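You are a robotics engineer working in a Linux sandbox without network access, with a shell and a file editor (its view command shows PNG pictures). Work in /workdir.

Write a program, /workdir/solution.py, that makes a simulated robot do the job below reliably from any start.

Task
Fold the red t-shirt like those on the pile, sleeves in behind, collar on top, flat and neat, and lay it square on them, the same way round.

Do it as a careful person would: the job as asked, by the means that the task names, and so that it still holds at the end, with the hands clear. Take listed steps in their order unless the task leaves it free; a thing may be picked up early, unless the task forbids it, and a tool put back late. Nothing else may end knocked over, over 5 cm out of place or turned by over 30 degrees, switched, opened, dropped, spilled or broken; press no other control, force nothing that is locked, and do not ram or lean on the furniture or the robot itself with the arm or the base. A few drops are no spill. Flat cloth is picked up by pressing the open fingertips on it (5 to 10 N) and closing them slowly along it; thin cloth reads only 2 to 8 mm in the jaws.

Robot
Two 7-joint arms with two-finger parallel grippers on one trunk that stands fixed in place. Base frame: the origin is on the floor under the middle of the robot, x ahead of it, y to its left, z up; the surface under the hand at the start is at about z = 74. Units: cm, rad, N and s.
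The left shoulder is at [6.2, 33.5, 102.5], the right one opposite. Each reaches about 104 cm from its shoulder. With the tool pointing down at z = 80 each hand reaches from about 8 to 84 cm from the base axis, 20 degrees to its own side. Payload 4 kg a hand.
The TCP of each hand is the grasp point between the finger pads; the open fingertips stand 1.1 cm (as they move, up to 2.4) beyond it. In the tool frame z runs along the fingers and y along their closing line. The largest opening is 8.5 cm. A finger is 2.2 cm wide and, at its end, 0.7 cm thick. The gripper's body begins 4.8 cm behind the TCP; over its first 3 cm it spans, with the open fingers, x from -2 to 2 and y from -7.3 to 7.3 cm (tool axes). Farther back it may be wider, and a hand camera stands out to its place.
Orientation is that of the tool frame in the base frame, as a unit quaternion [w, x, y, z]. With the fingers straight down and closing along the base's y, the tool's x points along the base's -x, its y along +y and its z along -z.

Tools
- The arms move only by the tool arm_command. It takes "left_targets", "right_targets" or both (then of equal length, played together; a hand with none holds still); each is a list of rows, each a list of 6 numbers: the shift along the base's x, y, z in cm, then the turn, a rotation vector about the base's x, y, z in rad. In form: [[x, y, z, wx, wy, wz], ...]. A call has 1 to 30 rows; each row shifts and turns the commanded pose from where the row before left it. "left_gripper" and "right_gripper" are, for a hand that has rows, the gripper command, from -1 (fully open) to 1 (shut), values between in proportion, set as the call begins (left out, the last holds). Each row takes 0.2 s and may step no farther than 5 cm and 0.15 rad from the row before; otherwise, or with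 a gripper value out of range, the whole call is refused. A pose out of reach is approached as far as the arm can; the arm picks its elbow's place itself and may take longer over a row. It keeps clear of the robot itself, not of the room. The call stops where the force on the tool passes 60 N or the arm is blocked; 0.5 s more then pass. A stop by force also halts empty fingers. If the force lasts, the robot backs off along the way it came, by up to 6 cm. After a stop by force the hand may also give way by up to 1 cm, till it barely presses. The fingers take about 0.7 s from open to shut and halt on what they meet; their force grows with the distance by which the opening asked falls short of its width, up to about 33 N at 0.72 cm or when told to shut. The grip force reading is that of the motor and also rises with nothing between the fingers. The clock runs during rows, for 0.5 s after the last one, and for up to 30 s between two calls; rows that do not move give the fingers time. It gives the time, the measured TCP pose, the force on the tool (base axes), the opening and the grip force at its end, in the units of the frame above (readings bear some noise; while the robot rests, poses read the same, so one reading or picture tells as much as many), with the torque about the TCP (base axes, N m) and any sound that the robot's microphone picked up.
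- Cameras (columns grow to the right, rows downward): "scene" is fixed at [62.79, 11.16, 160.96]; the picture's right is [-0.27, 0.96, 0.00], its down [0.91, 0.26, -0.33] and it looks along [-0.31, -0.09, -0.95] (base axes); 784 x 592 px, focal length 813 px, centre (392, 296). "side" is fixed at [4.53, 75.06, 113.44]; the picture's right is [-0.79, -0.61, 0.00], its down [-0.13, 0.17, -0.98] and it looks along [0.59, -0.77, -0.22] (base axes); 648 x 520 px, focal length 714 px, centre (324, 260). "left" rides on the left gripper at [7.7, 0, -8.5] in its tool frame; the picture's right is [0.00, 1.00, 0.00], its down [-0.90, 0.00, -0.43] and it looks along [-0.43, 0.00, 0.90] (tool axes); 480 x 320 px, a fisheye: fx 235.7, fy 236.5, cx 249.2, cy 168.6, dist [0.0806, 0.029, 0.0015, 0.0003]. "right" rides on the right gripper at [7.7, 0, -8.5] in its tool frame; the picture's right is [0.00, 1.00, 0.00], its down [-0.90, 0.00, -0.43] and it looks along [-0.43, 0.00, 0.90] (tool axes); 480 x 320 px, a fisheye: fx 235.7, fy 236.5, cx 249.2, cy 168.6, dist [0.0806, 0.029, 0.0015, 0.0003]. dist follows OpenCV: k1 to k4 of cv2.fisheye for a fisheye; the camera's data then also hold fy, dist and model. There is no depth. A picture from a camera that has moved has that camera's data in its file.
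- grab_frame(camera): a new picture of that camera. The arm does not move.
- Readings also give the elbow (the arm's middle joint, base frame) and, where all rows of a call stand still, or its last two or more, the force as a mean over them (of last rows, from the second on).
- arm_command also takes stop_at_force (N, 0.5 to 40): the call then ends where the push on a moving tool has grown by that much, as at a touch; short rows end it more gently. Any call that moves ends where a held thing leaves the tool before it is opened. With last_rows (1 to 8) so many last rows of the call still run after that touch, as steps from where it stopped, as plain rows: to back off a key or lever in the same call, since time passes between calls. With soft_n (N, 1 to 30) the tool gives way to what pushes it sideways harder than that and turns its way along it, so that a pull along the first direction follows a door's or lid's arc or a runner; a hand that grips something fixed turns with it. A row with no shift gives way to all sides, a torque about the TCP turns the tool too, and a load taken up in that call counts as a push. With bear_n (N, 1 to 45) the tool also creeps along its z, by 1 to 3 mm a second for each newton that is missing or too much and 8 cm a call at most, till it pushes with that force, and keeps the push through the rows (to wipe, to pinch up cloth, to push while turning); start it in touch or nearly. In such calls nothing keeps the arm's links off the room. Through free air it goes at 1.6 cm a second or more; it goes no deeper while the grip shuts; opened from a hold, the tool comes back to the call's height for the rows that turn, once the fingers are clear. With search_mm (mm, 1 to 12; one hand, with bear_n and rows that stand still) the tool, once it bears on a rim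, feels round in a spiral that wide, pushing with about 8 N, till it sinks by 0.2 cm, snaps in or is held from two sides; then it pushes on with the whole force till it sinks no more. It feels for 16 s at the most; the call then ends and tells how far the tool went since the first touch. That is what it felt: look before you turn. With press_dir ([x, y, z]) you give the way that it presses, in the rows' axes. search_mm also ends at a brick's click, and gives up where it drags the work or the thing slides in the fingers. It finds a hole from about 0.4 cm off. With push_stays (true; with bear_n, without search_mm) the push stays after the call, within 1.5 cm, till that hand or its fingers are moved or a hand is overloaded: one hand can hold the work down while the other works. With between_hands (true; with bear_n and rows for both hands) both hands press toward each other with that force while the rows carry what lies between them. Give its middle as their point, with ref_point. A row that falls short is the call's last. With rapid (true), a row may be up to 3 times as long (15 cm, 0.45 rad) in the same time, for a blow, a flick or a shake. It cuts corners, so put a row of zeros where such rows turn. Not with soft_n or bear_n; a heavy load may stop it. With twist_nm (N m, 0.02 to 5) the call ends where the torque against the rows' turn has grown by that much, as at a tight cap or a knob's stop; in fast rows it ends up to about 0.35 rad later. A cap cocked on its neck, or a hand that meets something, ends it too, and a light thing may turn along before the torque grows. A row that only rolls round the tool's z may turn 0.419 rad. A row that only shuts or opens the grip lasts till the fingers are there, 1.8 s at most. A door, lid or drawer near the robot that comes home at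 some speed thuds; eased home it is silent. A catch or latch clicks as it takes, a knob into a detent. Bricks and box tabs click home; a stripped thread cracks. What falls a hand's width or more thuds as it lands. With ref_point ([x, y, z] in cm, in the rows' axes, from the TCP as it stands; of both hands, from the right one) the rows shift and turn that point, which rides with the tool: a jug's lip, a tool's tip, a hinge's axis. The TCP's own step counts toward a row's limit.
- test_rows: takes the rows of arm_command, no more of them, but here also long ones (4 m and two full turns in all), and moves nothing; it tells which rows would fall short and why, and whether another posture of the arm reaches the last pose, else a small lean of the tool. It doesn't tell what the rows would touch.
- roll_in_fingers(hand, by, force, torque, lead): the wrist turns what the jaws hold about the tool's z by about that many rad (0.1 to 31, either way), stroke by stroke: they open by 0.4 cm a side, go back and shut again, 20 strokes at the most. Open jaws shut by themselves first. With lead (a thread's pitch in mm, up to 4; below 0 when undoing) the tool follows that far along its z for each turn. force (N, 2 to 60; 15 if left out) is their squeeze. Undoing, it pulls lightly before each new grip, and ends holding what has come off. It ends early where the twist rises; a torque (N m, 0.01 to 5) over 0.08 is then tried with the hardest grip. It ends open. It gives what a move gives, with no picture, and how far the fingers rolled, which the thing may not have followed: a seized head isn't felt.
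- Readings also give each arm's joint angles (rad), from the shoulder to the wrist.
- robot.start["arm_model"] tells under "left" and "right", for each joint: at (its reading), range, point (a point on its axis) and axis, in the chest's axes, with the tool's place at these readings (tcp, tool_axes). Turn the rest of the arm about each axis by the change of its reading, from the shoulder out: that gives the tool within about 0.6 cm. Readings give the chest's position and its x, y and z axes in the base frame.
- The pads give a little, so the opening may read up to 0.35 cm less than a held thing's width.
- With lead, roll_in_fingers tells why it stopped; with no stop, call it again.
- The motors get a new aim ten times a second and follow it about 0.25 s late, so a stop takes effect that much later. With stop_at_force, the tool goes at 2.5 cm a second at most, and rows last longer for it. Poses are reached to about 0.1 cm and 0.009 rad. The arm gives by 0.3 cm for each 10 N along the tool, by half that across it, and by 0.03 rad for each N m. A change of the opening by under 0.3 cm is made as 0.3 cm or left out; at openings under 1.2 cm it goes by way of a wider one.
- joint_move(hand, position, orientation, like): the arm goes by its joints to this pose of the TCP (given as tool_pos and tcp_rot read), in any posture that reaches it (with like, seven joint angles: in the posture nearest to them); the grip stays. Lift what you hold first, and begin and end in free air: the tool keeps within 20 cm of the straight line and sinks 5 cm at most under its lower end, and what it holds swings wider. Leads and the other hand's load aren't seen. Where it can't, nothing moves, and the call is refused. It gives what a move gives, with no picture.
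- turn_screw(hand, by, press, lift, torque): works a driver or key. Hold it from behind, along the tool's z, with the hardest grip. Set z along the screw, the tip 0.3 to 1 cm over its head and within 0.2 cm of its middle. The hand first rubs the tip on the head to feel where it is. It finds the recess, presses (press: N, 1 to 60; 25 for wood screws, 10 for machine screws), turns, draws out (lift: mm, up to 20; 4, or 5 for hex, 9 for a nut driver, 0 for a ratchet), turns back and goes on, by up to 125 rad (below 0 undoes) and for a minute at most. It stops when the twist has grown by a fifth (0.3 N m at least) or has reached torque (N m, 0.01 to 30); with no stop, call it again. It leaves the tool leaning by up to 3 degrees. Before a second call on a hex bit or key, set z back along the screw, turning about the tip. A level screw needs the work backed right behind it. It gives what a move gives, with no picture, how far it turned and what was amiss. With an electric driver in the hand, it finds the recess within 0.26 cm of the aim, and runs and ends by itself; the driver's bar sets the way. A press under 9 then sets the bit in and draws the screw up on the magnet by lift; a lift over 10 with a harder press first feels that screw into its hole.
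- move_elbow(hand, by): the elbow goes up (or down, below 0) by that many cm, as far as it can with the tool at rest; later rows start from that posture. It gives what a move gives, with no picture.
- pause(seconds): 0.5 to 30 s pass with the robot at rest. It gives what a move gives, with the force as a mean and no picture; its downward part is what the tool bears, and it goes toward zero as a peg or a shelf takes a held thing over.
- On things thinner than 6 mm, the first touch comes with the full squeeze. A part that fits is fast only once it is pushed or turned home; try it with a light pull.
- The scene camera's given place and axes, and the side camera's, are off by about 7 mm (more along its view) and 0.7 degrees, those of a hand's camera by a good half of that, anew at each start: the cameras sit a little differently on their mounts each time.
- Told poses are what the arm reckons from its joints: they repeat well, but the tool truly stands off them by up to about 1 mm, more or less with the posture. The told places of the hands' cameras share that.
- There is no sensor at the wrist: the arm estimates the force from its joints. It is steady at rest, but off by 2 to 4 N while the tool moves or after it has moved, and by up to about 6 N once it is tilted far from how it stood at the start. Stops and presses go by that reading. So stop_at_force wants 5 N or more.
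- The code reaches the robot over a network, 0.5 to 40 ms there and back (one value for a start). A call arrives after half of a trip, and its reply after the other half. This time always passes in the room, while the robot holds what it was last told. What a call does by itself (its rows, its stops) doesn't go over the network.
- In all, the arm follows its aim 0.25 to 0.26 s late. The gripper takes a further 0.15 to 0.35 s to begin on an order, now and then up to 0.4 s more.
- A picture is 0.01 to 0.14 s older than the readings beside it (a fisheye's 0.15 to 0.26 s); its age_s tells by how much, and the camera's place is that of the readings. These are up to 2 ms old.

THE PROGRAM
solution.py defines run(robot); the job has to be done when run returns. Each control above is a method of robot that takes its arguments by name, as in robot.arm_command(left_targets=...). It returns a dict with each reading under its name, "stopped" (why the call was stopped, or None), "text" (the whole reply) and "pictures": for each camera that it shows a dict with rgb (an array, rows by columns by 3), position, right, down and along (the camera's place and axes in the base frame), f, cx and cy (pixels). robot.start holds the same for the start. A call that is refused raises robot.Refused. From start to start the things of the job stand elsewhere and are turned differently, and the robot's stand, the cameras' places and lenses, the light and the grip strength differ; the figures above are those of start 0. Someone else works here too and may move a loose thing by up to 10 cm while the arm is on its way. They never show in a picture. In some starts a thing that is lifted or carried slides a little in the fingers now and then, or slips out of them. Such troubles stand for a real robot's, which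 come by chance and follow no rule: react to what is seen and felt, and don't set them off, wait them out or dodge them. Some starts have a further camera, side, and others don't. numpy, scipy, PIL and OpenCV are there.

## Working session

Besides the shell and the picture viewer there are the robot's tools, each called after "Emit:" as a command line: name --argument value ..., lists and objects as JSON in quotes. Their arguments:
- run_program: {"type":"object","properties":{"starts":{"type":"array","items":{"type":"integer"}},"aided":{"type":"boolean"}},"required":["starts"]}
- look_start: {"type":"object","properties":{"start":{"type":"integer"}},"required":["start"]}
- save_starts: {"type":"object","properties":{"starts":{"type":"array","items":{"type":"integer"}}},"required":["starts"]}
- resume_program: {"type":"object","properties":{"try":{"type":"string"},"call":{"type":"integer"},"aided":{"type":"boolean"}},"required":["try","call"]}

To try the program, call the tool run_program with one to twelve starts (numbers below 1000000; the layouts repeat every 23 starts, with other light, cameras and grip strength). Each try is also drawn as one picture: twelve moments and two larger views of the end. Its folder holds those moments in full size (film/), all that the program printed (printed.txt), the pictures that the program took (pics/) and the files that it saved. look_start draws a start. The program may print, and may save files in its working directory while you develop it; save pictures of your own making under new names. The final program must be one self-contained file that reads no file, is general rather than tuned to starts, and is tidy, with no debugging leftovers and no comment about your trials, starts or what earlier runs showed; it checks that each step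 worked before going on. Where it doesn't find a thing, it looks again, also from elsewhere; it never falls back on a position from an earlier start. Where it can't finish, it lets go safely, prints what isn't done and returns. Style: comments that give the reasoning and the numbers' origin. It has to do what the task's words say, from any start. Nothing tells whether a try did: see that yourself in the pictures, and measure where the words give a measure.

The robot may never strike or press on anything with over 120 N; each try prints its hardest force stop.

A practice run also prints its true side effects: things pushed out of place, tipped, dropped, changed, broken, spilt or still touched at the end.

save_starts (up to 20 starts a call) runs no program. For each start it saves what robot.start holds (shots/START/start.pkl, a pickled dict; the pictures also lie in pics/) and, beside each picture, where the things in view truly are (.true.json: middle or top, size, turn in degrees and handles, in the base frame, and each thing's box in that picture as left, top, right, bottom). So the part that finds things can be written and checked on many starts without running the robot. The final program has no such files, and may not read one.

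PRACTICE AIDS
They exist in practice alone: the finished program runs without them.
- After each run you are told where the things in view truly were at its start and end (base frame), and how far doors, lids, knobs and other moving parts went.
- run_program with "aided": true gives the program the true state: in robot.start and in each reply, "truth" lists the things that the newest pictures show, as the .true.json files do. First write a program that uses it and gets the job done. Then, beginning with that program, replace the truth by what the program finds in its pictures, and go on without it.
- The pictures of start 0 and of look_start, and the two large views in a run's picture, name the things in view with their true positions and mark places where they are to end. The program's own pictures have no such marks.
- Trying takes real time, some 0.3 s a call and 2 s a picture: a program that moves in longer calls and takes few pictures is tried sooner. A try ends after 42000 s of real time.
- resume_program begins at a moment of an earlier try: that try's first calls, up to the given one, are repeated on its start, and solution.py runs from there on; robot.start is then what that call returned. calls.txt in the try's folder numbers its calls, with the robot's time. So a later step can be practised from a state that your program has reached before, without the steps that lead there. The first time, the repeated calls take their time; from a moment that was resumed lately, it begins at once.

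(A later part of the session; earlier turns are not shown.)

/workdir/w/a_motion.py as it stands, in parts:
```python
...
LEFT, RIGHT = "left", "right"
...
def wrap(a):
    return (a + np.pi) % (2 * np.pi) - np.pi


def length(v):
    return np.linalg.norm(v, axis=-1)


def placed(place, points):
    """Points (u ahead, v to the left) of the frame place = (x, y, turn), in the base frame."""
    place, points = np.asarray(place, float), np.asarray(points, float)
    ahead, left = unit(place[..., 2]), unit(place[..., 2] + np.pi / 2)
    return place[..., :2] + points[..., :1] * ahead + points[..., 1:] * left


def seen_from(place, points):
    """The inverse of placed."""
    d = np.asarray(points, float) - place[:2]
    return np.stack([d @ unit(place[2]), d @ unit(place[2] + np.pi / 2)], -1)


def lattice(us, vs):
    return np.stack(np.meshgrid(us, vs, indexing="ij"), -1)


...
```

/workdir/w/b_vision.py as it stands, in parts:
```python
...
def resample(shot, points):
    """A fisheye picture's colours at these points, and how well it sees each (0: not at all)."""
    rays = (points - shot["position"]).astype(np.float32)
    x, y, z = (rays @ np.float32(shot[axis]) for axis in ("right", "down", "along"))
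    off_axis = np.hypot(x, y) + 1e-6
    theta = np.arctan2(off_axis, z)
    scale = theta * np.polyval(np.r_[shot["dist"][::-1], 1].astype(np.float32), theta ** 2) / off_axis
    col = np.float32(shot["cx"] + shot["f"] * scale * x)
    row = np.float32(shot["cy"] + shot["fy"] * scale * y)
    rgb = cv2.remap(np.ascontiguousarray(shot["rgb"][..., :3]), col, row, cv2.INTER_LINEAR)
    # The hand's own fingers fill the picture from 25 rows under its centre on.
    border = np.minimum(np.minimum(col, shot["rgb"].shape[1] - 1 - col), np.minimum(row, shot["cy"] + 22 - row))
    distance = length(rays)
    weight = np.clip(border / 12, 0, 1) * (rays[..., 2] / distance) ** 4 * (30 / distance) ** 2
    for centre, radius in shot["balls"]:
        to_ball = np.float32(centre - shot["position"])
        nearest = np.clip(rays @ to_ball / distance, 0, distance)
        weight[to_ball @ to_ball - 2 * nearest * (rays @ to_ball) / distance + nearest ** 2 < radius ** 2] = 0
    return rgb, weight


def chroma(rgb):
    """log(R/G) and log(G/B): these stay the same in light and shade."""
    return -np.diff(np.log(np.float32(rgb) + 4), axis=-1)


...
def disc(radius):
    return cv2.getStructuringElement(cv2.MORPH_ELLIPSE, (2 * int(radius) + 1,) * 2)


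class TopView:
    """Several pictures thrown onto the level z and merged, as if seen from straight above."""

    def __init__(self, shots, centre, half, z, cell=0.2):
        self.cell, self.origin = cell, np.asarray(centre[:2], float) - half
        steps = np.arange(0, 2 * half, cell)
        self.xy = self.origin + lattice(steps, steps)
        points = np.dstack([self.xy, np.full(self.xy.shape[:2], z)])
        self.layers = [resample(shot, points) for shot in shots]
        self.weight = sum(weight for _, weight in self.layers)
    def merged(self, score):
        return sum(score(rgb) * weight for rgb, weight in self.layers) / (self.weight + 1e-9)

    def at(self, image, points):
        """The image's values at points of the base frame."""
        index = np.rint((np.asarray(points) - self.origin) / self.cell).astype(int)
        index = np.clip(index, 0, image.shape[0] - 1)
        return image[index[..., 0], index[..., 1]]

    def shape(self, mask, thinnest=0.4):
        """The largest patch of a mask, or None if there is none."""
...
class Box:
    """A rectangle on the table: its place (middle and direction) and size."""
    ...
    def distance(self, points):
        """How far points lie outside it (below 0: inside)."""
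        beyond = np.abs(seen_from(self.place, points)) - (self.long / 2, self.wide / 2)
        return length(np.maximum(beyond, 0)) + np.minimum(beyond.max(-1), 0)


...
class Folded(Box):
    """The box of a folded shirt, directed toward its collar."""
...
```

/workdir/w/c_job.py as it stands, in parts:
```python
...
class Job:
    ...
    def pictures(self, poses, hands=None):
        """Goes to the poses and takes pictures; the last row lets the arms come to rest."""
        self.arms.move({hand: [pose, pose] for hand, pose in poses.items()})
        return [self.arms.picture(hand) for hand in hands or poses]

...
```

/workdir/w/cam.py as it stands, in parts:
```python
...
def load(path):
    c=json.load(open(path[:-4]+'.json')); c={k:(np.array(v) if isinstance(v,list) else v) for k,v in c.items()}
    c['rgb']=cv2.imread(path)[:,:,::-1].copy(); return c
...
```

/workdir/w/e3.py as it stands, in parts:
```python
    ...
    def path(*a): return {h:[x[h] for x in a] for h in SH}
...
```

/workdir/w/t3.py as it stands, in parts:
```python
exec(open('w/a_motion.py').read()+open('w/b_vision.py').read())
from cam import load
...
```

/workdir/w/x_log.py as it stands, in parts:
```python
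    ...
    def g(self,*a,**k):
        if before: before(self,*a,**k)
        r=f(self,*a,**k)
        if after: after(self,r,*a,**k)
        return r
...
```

```bash
cd /workdir; for s in 1 3 15 6 18 9 13 19 2 22 0 14; do echo == $s $(grep -h '^joint_move\|^height\|^pile\|Mishap\|!!' runs/011_start$s/log.txt | cut -c1-130); done; grep '^  t=' runs/011_start3/log.txt | sed 's/ F\[[^]]*\] w=[0-9.]* g=[0-9.]*//g' | cut -c1-200 | grep -v stopped; ls -la runs/011_start3/cal.pkl
```

```text
== 1 joint_move 7.0 None [46.21, 33.41, 108.89] [-0.106, 0.222, -0.12, 1.468, 0.026, 1.456, -0.012] height 73.98 [50, 14] height 77.68 [68.23, -8.59] pile [67.05, -7.75, 0.28] 21.62 17.86 misfit 0.23 sure 1.22 err [0.23, 0.3] 0.95
== 3 joint_move 7.2 None [46.19, 33.45, 108.9] [-0.086, 0.222, -0.093, 1.47, 0.021, 1.456, -0.003] height 73.99 [56, 38] height 77.63 [47.24, -30.91] pile [47.74, -30.55, 0.01] 21.65 17.4 misfit 0.22 sure 1.29 err [0.23, 0.16] 2.29
== 15 joint_move 7.2 None [46.19, 33.4, 108.91] [-0.068, 0.216, -0.068, 1.473, 0.014, 1.45, 0.002] height 73.99 [54, 48] height 77.62 [42.8, -26.11] pile [43.65, -25.77, 0.15] 21.93 18.03 misfit 0.24 sure 1.22 err [0.07, 0.12] 0.39
== 6 height 74.01 [56, 38] height 77.83 [48.53, -32.16] pile [48.36, -31.1, 0.5] 21.86 17.66 misfit 0.21 sure 1.31 err [0.19, 0.01] -0.45
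== 18 height 73.98 [56, 38] height 77.75 [59.77, -37.69] pile [59.28, -37.03, 0.47] 22.76 18.27 misfit 0.36 sure 1.09 err [0.61, 0.31] -2.29
== 9 height 73.99 [56, 38] height 77.76 [53.78, -35.02] pile [53.25, -34.48, -0.17] 22.5 17.57 misfit 0.24 sure 1.28 err [0.1, 0.24] 2.12
== 13 height 74.01 [64, -18] height 77.74 [48.94, -64.0] pile [49.1, -61.3, -0.75] 22.34 18.08 misfit 0.21 sure 1.29 err [0.21, 0.07] 0.77
== 19 height 74.0 [56, 24] height 77.74 [69.89, -1.04] pile [68.54, -0.6, 0.56] 22.16 17.72 misfit 0.24 sure 1.25 err [-0.13, 0.09] -0.18
== 2 height 73.99 [56, 38] height 77.87 [68.81, -51.9] pile [67.28, -50.19, -0.55] 21.75 17.62 misfit 0.19 sure 1.35 err [0.26, -0.06] 1.48
== 22 height 73.98 [56, 38] height 77.67 [77.76, -32.9] pile [76.54, -31.31, 0.05] 21.74 17.55 misfit 0.2 sure 1.23 err [-0.06, 0.1] 0.87
== 0 height 74.03 [56, 38] height 77.87 [59.06, -20.2] pile [59.11, -20.15, -0.14] 21.23 17.53 misfit 0.24 sure 1.2 err [0.41, 0.0] -1.3
== 14 height 74.06 [54, 48] height 77.7 [66.11, -16.33] pile [65.11, -16.07, -0.55] 21.7 17.56 misfit 0.19 sure 1.34 err [-0.06, 0.11] 0.57
  t=12.4 dt=5.2 rows=23 real=15  L [38.48,20.02,114.36] J[0.2,0.3,-0.2,1.3,-0.0,1.8,-0.4] R [38.56,-20.04,114.34] J[0.2,0.3,-0.2,1.3,-0.0,1.8,-0.4]
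  t=14.4 dt=2.0 rows=7 real=5  L [36.75,19.94,114.19] J[0.2,-0.3,-0.3,1.9,0.2,1.1,-0.6] R [36.78,-20.03,114.19] J[0.2,-0.3,-0.3,1.9,0.2,1.1,-0.6]
  t=16.0 dt=1.6 rows=5 real=4  L [35.84,19.97,113.24] J[-0.1,-0.6,-0.6,2.4,0.5,0.4,-1.0] R [35.9,-20.04,113.27] J[-0.1,-0.6,-0.6,2.4,0.5,0.5,-1.0]
  t=19.5 dt=3.5 rows=10 real=14  L [55.94,37.96,80.45] J[-0.1,0.7,0.0,1.6,-0.0,0.8,0.0] R [32.21,-33.45,110.45] J[0.4,-0.1,0.3,1.8,0.0,1.5,-0.0]
  t=22.8 dt=0.7 rows=1 real=3  L [55.86,37.96,76.39] J[-0.1,0.8,0.0,1.7,-0.0,0.7,0.0]
  t=25.1 dt=2.3 rows=5 real=8  L [55.89,37.95,94.28] J[-0.1,0.5,0.0,1.5,-0.0,1.1,0.0]
  t=27.7 dt=2.6 rows=7 real=11  L [32.31,33.41,110.36] J[-0.1,-0.1,-0.0,1.8,-0.0,1.5,0.0] R [47.24,-30.94,88.43] J[0.3,0.4,0.3,1.9,-0.2,0.8,0.2]
  t=32.7 dt=0.7 rows=1 real=5  R [47.26,-30.94,80.04] J[0.2,0.6,0.2,2.0,-0.3,0.6,0.3]
  t=34.4 dt=0.8 rows=1 real=5  R [47.26,-30.93,79.95] J[0.2,0.6,0.2,2.0,-0.2,0.6,0.3]
  t=36.0 dt=0.7 rows=1 real=6  R [47.29,-30.95,79.92] J[0.2,0.6,0.2,2.0,-0.2,0.6,0.3]
  t=37.4 dt=1.4 rows=4 real=9  R [47.22,-30.98,94.21] J[0.3,0.4,0.3,1.8,-0.1,1.0,0.1]
  t=40.1 dt=2.7 rows=11 real=12  L [32.31,33.4,110.33] J[-0.1,-0.1,-0.0,1.8,-0.0,1.5,0.0] R [46.03,-41.18,105.3] J[-0.2,0.2,0.1,1.6,-0.1,1.4,1.8]
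  t=41.2 dt=1.1 rows=3 real=5  L [32.3,33.42,110.33] J[-0.1,-0.1,-0.0,1.8,-0.0,1.5,0.0] R [46.91,-33.18,105.25] J[-0.1,0.2,0.0,1.6,-0.1,1.3,1.6]
  t=45.8 dt=4.6 rows=20 real=15  L [32.3,33.42,110.33] J[-0.1,-0.1,-0.0,1.8,-0.0,1.5,0.0] R [44.81,-21.08,105.25] J[0.6,0.3,0.4,1.6,0.0,1.4,-1.6]
  t=46.9 dt=1.1 rows=3 real=4  L [32.31,33.39,110.34] J[-0.1,-0.1,-0.0,1.8,-0.0,1.5,0.0] R [46.71,-28.86,105.2] J[0.5,0.2,0.4,1.6,0.0,1.3,-1.4]
  t=50.8 dt=3.9 rows=11 real=13  L [54.06,20.54,114.29] J[0.1,0.4,0.0,1.0,-0.2,1.7,-1.5] R [53.99,-20.61,114.23] J[0.3,0.4,0.4,1.0,-0.4,1.7,-1.4]
  t=55.3 dt=4.5 rows=20 real=14  L [54.04,20.36,114.28] J[-0.1,0.5,-0.5,1.0,0.1,1.7,1.0] R [53.99,-20.45,114.25] J[0.1,0.4,-0.1,1.0,-0.0,1.7,1.2]
  t=60.1 dt=4.8 rows=21 real=15  L [53.97,21.13,96.06] J[-0.1,0.5,-0.0,1.5,-0.5,1.2,-1.1] R [53.97,-21.24,95.95] J[0.2,0.5,0.3,1.5,-0.7,1.3,-1.0]
  t=64.9 dt=4.8 rows=21 real=12  L [54.05,20.33,96.31] J[-0.1,0.6,-0.5,1.4,0.2,1.2,1.0] R [53.99,-20.44,96.17] J[0.1,0.5,-0.2,1.4,-0.0,1.2,1.2]
  t=67.2 dt=2.3 rows=9 real=7  L [42.48,14.47,114.0] J[-0.3,-0.1,-0.5,1.8,-0.4,1.0,0.3] R [42.39,-15.54,113.94] J[0.1,-0.1,-0.1,1.8,-0.4,1.0,0.2]
  t=68.6 dt=1.4 rows=4 real=5  L [43.53,14.23,114.19] J[-0.2,0.3,-0.6,1.3,-0.1,1.5,-0.1] R [43.39,-15.27,114.12] J[0.1,0.2,-0.2,1.3,-0.2,1.6,0.0]
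-rw-r--r-- 1 agent agent 10171974 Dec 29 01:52 runs/011_start3/cal.pkl
```

```bash
cd /workdir; python3 - <<'EOF'
p='w/b_vision.py'; s=open(p).read()
s=s.replace('''class TopView:
''','''CAMERA_AXES = ("right", "down", "along")


def remounted(shot, error):
    """The picture's data with the camera shifted (cm) and turned (rad) along its own axes."""
    axes = np.array([shot[name] for name in CAMERA_AXES])
    turned = Rotation.from_rotvec(error[3:] @ axes).apply(axes)
    return dict(shot, position=shot["position"] + error[:3] @ axes, **dict(zip(CAMERA_AXES, turned)))


def mount_errors(shots, points, bare, cell):
    """The error of each hand camera's mount: that which makes the grain of the bare table fall
    on the same places in all pictures. Least squares, from coarse to fine."""
    expected = np.tile([0.4, 0.4, 0.4, 0.006, 0.006, 0.006], 2)     # 4 mm and 0.35 degrees
    errors = np.zeros(12)
    for blur in np.array([1.2, 1.2, 0.8, 0.8, 0.5, 0.5, 0.3, 0.3, 0.3]) / cell:
        grains, weights, slopes = [], [], []
        for shot in shots:
            own = slice(0, 6) if shot["hand"] == LEFT else slice(6, 12)
            shot = remounted(shot, errors[own])
            rgb, weight = resample(shot, points)
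            light = np.log(rgb.sum(-1, dtype=np.float32) + 30)
            grain = cv2.GaussianBlur(light, (0, 0), blur) - cv2.GaussianBlur(light, (0, 0), 2.5 * blur)
            weight = np.sqrt(weight) * cv2.erode(np.uint8(bare & (weight > 0)), disc(3 * blur))
            # How the grain at each point changes if the ray to it shifts or turns with the camera.
            rays, (dx, dy) = (points - shot["position"])[::2, ::2], np.array(np.gradient(grain, cell))[:, ::2, ::2]
            change = np.dstack([-dx, -dy, (dx * rays[..., 0] + dy * rays[..., 1]) / rays[..., 2]])
            axes = np.array([shot[name] for name in CAMERA_AXES])
            slope = np.zeros(dx.shape + (12,))
            slope[..., own] = np.dstack([change @ axes.T, np.cross(rays, change) @ axes.T])
            grains.append(grain[::2, ::2, None]), weights.append(weight[::2, ::2, None]), slopes.append(slope)
        weights = np.array(weights)
        both = np.concatenate([slopes, grains], -1)
        both -= (both * weights).sum(0) / (weights.sum(0) + 1e-9)
        # Shadows and glints differ between the pictures, and count less.
        rows = (both * np.sqrt(weights / (1 + (both[..., 12:] / 0.01) ** 2)))[weights[..., 0] > 0] / 0.05
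        normal = rows.T @ rows
        errors -= np.linalg.solve(normal[:12, :12] + np.diag(expected ** -2.0), normal[:12, 12] + errors / expected ** 2)
        if VERBOSE: print(np.round(errors / expected, 1))
    return {LEFT: errors[:6], RIGHT: errors[6:]}


class TopView:
''',1)
s=s.replace('''for axis in ("right", "down", "along"))''','''for axis in CAMERA_AXES)''')
open(p,'w').write(s)
EOF
cat > w/t6.py <<'EOF'
import pickle,sys,time
exec(open('/workdir/w/a_motion.py').read()+open('/workdir/w/b_vision.py').read())
VERBOSE=0
def mosaic(view):
    im=sum(rgb*w[...,None] for rgb,w in view.layers)/(view.weight[...,None]+1e-9); return np.ascontiguousarray(np.uint8(im)[::-1,::-1,::-1])
def setup(n):
    d=pickle.load(open(f'/workdir/runs/011_start{n}/cal.pkl','rb')); shots=d['shots']
    table=Box(*d['table']); cell=0.25
    xy=lattice(np.arange(28,90,cell),np.arange(-55,55,cell)); pts=np.dstack([xy,np.full(xy.shape[:2],d['z'])])
    r=d['truth']['red']['centre']; t=d['truth']['teal']['centre']
    bare=(table.distance(xy)<-2)&(length(xy-r[:2])>17)&(length(xy-t[:2])>19)
    return d,shots,pts,bare,cell
if __name__=='__main__':
  for n in sys.argv[1:]:
    d,shots,pts,bare,cell=setup(n)
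    sets={'all':shots[:4]+shots[6:18],'surv+pile':shots[:4]+shots[6:10],'surv+38':shots[:4]+shots[10:14],'surv+20':shots[:4]+shots[14:18]}
    ref=None
    for k,v in sets.items():
        t=time.time(); e=mount_errors(v,pts,bare,cell); t=time.time()-t
        # ground shift at the middle of the shirt pictures
        out=[]
        for s in shots[18:22]:
            s2=remounted(s,e[s['hand']]); g=lambda s:(np.array(s['position'])+np.array(s['along'])*(74-s['position'][2])/s['along'][2])[:2]
            out.append(g(s2)-g(s))
        out=np.array(out)
        if ref is None: ref=out; print(n,k,'%.1fs'%t,np.round(np.r_[e[LEFT],e[RIGHT]]/np.tile([1,1,1,.01745,.01745,.01745],2),2).tolist(),'shift',out[:2].round(2).tolist())
        else: print('   ',k,'%.1fs'%t,'diff',length(out-ref).round(2))
EOF
python3 w/t6.py 18 9 3 0
```

```text
18 all 6.6s [-0.29, -1.19, -2.61, -0.55, -0.25, 0.27, 0.74, -1.24, -1.73, 0.11, 0.27, -0.07] shift [[0.8, 0.29], [1.58, -0.57]]
    surv+pile 3.3s diff [0.57 0.42 0.61 0.45]
    surv+38 3.2s diff [0.29 0.43 0.28 0.46]
    surv+20 2.9s diff [0.23 0.56 0.25 0.57]
9 all 6.7s [-0.39, -1.27, -2.66, -0.43, -0.11, 0.29, 0.42, -1.2, -1.74, 0.0, 0.15, -0.08] shift [[0.97, 0.2], [1.31, -0.18]]
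    surv+pile 3.1s diff [0.87 0.18 0.92 0.18]
    surv+38 3.0s diff [0.12 0.37 0.14 0.4 ]
    surv+20 3.1s diff [0.28 0.41 0.28 0.45]
3 all 7.2s [-0.03, -1.47, -2.48, -0.87, -0.51, 1.01, 0.14, -1.25, -2.76, -0.57, 0.41, -0.25] shift [[0.8, 0.26], [0.85, -0.27]]
    surv+pile 3.5s diff [0.13 0.26 0.2  0.28]
    surv+38 3.4s diff [0.64 0.96 0.64 1.05]
    surv+20 3.4s diff [0.59 0.72 0.67 0.81]
0 all 7.1s [0.02, -1.23, -3.06, -0.74, -0.25, 0.29, 0.19, -1.43, -2.65, -0.19, 0.23, -0.91] shift [[0.56, 0.06], [1.3, 0.12]]
    surv+pile 2.7s diff [0.57 0.19 0.6  0.22]
    surv+38 2.7s diff [0.44 0.62 0.43 0.69]
    surv+20 2.7s diff [0.44 0.71 0.52 0.77]
```

```bash
cd /workdir; cat > /tmp/a.py <<'EOF'
import sys; sys.argv=['x']; sys.path.insert(0,'/workdir/w')
import t6; from t6 import *
t6.VERBOSE=1
d,shots,pts,bare,cell=setup(18)
print({k:v for k,v in shots[0].items() if k not in('rgb','balls')}); print({k:v for k,v in shots[1].items() if k not in('rgb','balls')})
e=mount_errors(shots[:4]+shots[6:18],pts,bare,cell)
def tex(s):
    rgb,w=resample(s,pts); l=np.log(rgb.sum(-1,dtype=np.float32)+30); g=cv2.GaussianBlur(l,(0,0),1)-cv2.GaussianBlur(l,(0,0),8); return np.uint8(np.clip(128+g*1500,0,255)*(w>0))[::-1,::-1]
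rows=[]
for a,b in ((10,12),(2,3),(14,16)):
    r=[]
    for f in (lambda s:s,lambda s:remounted(s,e[s['hand']])):
        A,B=tex(f(shots[a])),tex(f(shots[b])); r.append(np.dstack([A,B,B]))
    rows.append(np.hstack(r))
cv2.imwrite('/tmp/s.png',cv2.resize(np.vstack(rows),None,fx=1.7,fy=1.7))
EOF
python3 /tmp/a.py
```

```text
{'position': array([ 48.22,  19.98, 120.55]), 'right': array([ 8.e-04, -1.e+00,  1.e-04]), 'down': array([-7.706e-01, -6.000e-04,  6.373e-01]), 'along': array([-6.373e-01, -5.000e-04, -7.706e-01]), 'f': 235.7, 'cx': 249.2, 'cy': 168.6, 'fy': 236.5, 'dist': array([0.0806, 0.029 , 0.0015, 0.0003]), 'model': 'fisheye', 'age_s': 0.177, 'hand': 'left', 'tag': 'survey'}
{'position': array([ 48.06, -19.92, 120.63]), 'right': array([-3.3e-03, -1.0e+00, -7.0e-04]), 'down': array([-0.7669,  0.002 ,  0.6418]), 'along': array([-0.6418,  0.0027, -0.7669]), 'f': 235.7, 'cx': 249.2, 'cy': 168.6, 'fy': 236.5, 'dist': array([0.0806, 0.029 , 0.0015, 0.0003]), 'model': 'fisheye', 'age_s': 0.171, 'hand': 'right', 'tag': 'survey'}
[-0.3 -1.1 -2.4 -1.1 -0.7  0.2  1.  -0.9 -1.1  0.3  0.2  0. ]
[-0.3 -1.8 -4.2 -1.4 -1.1  0.4  1.1 -1.4 -2.2  0.7  0.7  0.2]
[-0.5 -2.3 -5.1 -1.8 -1.   0.6  1.3 -1.9 -2.9  0.6  0.8  0.3]
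[-0.6 -2.6 -5.8 -2.  -1.   0.8  1.4 -2.3 -3.4  0.5  0.9  0.3]
[-0.6 -2.8 -6.1 -2.  -0.9  0.8  1.5 -2.6 -3.7  0.3  0.8  0.1]
[-0.7 -2.9 -6.3 -2.  -0.9  0.9  1.6 -2.8 -3.9  0.2  0.8  0.1]
[-0.7 -2.9 -6.4 -1.9 -0.8  0.8  1.7 -2.9 -4.1  0.2  0.8 -0. ]
[-0.7 -2.9 -6.5 -1.7 -0.8  0.8  1.8 -3.  -4.2  0.3  0.8 -0.1]
[-0.7 -3.  -6.5 -1.6 -0.7  0.8  1.8 -3.1 -4.3  0.3  0.8 -0.2]
```

View /tmp/s.png

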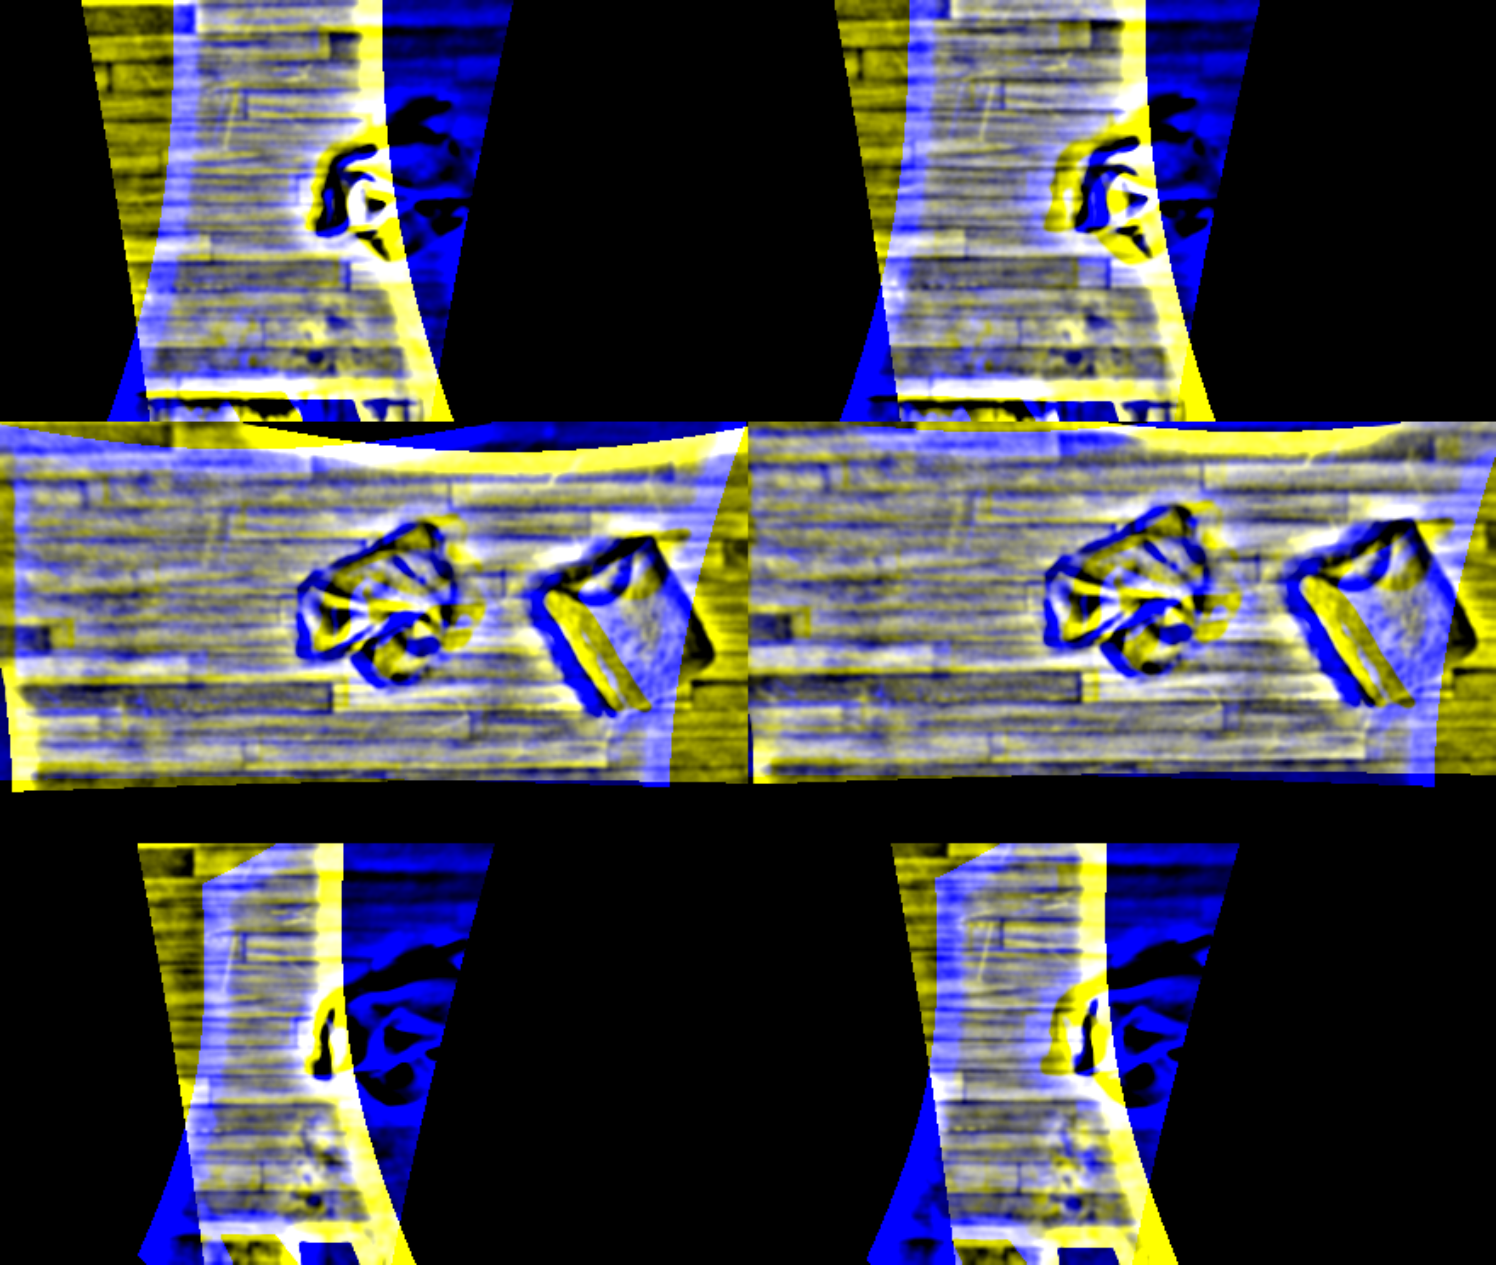

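```bash
cd /workdir; python3 - <<'EOF'
p='w/b_vision.py'; s=open(p).read()
s=s.replace('''            light = np.log(rgb.sum(-1, dtype=np.float32) + 30)
            grain = cv2.GaussianBlur(light, (0, 0), blur) - cv2.GaussianBlur(light, (0, 0), 2.5 * blur)
            weight = np.sqrt(weight) * cv2.erode(np.uint8(bare & (weight > 0)), disc(3 * blur))
''','''            light, valid = np.log(rgb.sum(-1, dtype=np.float32) + 30), np.float32(bare & (weight > 0))
            fine, coarse = (cv2.GaussianBlur(light * valid, (0, 0), s) / (cv2.GaussianBlur(valid, (0, 0), s) + 1e-6)
                            for s in (blur, 2 * blur))
            grain, weight = fine - coarse, np.sqrt(weight) * cv2.erode(valid, disc(3 * blur))
''')
s=s.replace("[1.2, 1.2, 0.8, 0.8, 0.5, 0.5, 0.3, 0.3, 0.3]","[0.8, 0.8, 0.8, 0.5, 0.5, 0.5, 0.3, 0.3, 0.3]")
open(p,'w').write(s)
EOF
python3 /tmp/a.py | tail -9;  python3 w/t6.py 18 9 3 0
```

```text
[-0.8  0.3 -0.2 -0.8 -0.   0.1  0.6  0.   0.   0.2  0.2  0.5]
[-0.8  0.6 -0.1 -1.1 -0.5  0.2  1.1  0.   0.1  0.3  0.8  0.9]
[-0.8  0.7  0.2 -1.2 -0.7  0.1  1.1  0.   0.3  0.4  1.5  1.2]
[-0.7  0.8  0.5 -1.2 -0.8  0.2  1.1  0.   0.7  0.4  1.7  1.3]
[-0.7  0.8  0.7 -1.2 -0.8  0.2  1.   0.   0.9  0.4  1.8  1.4]
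[-0.7  0.8  0.9 -1.2 -0.8  0.1  1.  -0.   1.   0.5  1.9  1.4]
[-0.7  0.8  0.9 -1.2 -0.9  0.2  0.9  0.   1.1  0.5  1.9  1.5]
[-0.7  0.8  0.9 -1.2 -0.9  0.2  0.9  0.   1.2  0.6  1.9  1.5]
[-0.7  0.8  0.9 -1.2 -0.9  0.2  0.9  0.   1.2  0.6  1.9  1.5]
18 all 7.0s [-0.27, 0.3, 0.37, -0.4, -0.3, 0.08, 0.37, 0.01, 0.48, 0.19, 0.67, 0.51] shift [[-0.45, 0.76], [0.44, -0.91]]
    surv+pile 3.4s diff [0.11 0.04 0.1  0.04]
    surv+38 3.3s diff [0.03 0.02 0.03 0.03]
    surv+20 3.6s diff [0.01 0.07 0.02 0.07]
9 all 6.4s [-0.44, 0.21, -0.15, -0.21, 0.04, -0.4, 0.18, -0.26, 0.24, -0.53, 0.45, 0.08] shift [[-0.26, 0.53], [-0.04, -0.65]]
    surv+pile 3.6s diff [0.25 0.06 0.27 0.07]
    surv+38 3.4s diff [0.03 0.07 0.03 0.07]
    surv+20 3.1s diff [0.03 0.02 0.03 0.02]
3 all 7.6s [-0.21, 0.34, 0.56, -0.33, -0.24, 0.31, 0.2, -0.0, -0.59, -0.12, 0.21, 0.2] shift [[-0.43, 0.65], [0.04, -0.42]]
    surv+pile 3.6s diff [0.1  0.04 0.1  0.04]
    surv+38 3.5s diff [0.02 0.05 0.01 0.05]
    surv+20 3.5s diff [0.02 0.04 0.02 0.04]
0 all 7.1s [-0.07, 0.3, -0.76, -0.18, -0.09, -0.51, -0.17, -0.27, -0.71, 0.03, 0.27, -0.21] shift [[-0.39, 0.28], [0.31, 0.05]]
    surv+pile 3.6s diff [0.27 0.08 0.31 0.09]
    surv+38 3.4s diff [0.07 0.02 0.08 0.01]
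    surv+20 3.4s diff [0.02 0.08 0.02 0.09]
```

```bash
cd /workdir; cat > w/t7.py <<'EOF'
import sys; sys.path.insert(0,'/workdir/w')
from t6 import *
import os
ims=[]
for n in [1,3,15,6,18,9,13,19,2,22,0,14]:
    d,shots,pts,bare,cell=setup(n)
    f=f'/workdir/runs/011_start{n}/mount.pkl'
    if not os.path.exists(f): pickle.dump(mount_errors(shots[:4]+shots[10:14],pts,bare,cell),open(f,'wb'))
    e=pickle.load(open(f,'rb')); t=d['truth']['teal']; true=np.r_[t['centre'][:2],np.radians(t['yaw']+90)]
    ss=[remounted(s,e[s['hand']]) for s in shots[6:10]]
    view=TopView(ss,true[:2],16,d['top']-1,0.1); mid=length(view.xy-true[:2])<4
    tint=np.median(np.vstack([chroma(rgb)[mid&(w>0)] for rgb,w in view.layers]),0)
    sh=view.shape(view.merged(lambda rgb:np.clip(1.5-length(chroma(rgb)-tint)/0.28,0,1))>0.5,0.6); p=Folded(sh)
    own=seen_from(true,sh.outline)
    print(n,'err',seen_from(true,p.place[:2]).round(2),np.degrees(wrap(p.place[2]-true[2])).round(1),'size',round(p.long,1),round(p.wide,1),'sure',round(p.sure,2),own.min(0).round(1),own.max(0).round(1))
    P=placed(true,lattice(np.arange(15,-15,-.1),np.arange(15,-15,-.1))); im=view.at(mosaic(view)[::-1,::-1],P).copy()
    for q in own: cv2.circle(im,(int((15-q[1])*10),int((15-q[0])*10)),0,(0,255,255))
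    cv2.rectangle(im,(150-94,150-114),(150+94,150+114),(255,0,255)); ims.append(im)
cv2.imwrite('/tmp/s.png',np.vstack([np.hstack(ims[i:i+4]) for i in (0,4,8)]))
EOF
python3 w/t7.py
```

```text
1 err [0.27 0.16] 0.7 size 21.9 17.7 sure 1.45 [-11.   -8.9] [10.9  9.3]
3 err [0.12 0.09] 0.7 size 22.1 17.7 sure 1.4 [-11.1  -9. ] [10.9  9.2]
15 err [0.06 0.1 ] 0.1 size 22.0 17.6 sure 1.5 [-11.2  -8.9] [10.8  9.2]
6 err [0.21 0.06] 0.3 size 21.9 17.5 sure 1.5 [-10.9  -8.9] [10.8  9.1]
18 err [0.23 0.27] 0.2 size 21.9 17.5 sure 1.44 [-11.   -8.7] [10.8  9.3]
9 err [0.09 0.19] -0.3 size 21.9 17.9 sure 1.36 [-11.1  -8.9] [10.8  9.3]
13 err [0.2  0.08] 0.9 size 22.3 17.9 sure 1.46 [-11.2  -9. ] [11.   9.3]
19 err [-0.07  0.09] -0.4 size 21.8 17.7 sure 1.39 [-11.3  -8.9] [10.6  9.1]
2 err [ 0.17 -0.04] 0.6 size 21.8 17.7 sure 1.4 [-11.   -9.1] [10.8  9.1]
22 err [-0.09  0.04] 0.0 size 21.8 17.6 sure 1.36 [-11.3  -8.9] [10.5  9.1]
0 err [0.37 0.05] 0.2 size 21.8 17.4 sure 1.41 [-10.8  -8.9] [10.9  9. ]
14 err [0.06 0.15] 0.4 size 21.7 17.7 sure 1.39 [-11.1  -8.9] [10.6  9.2]
```

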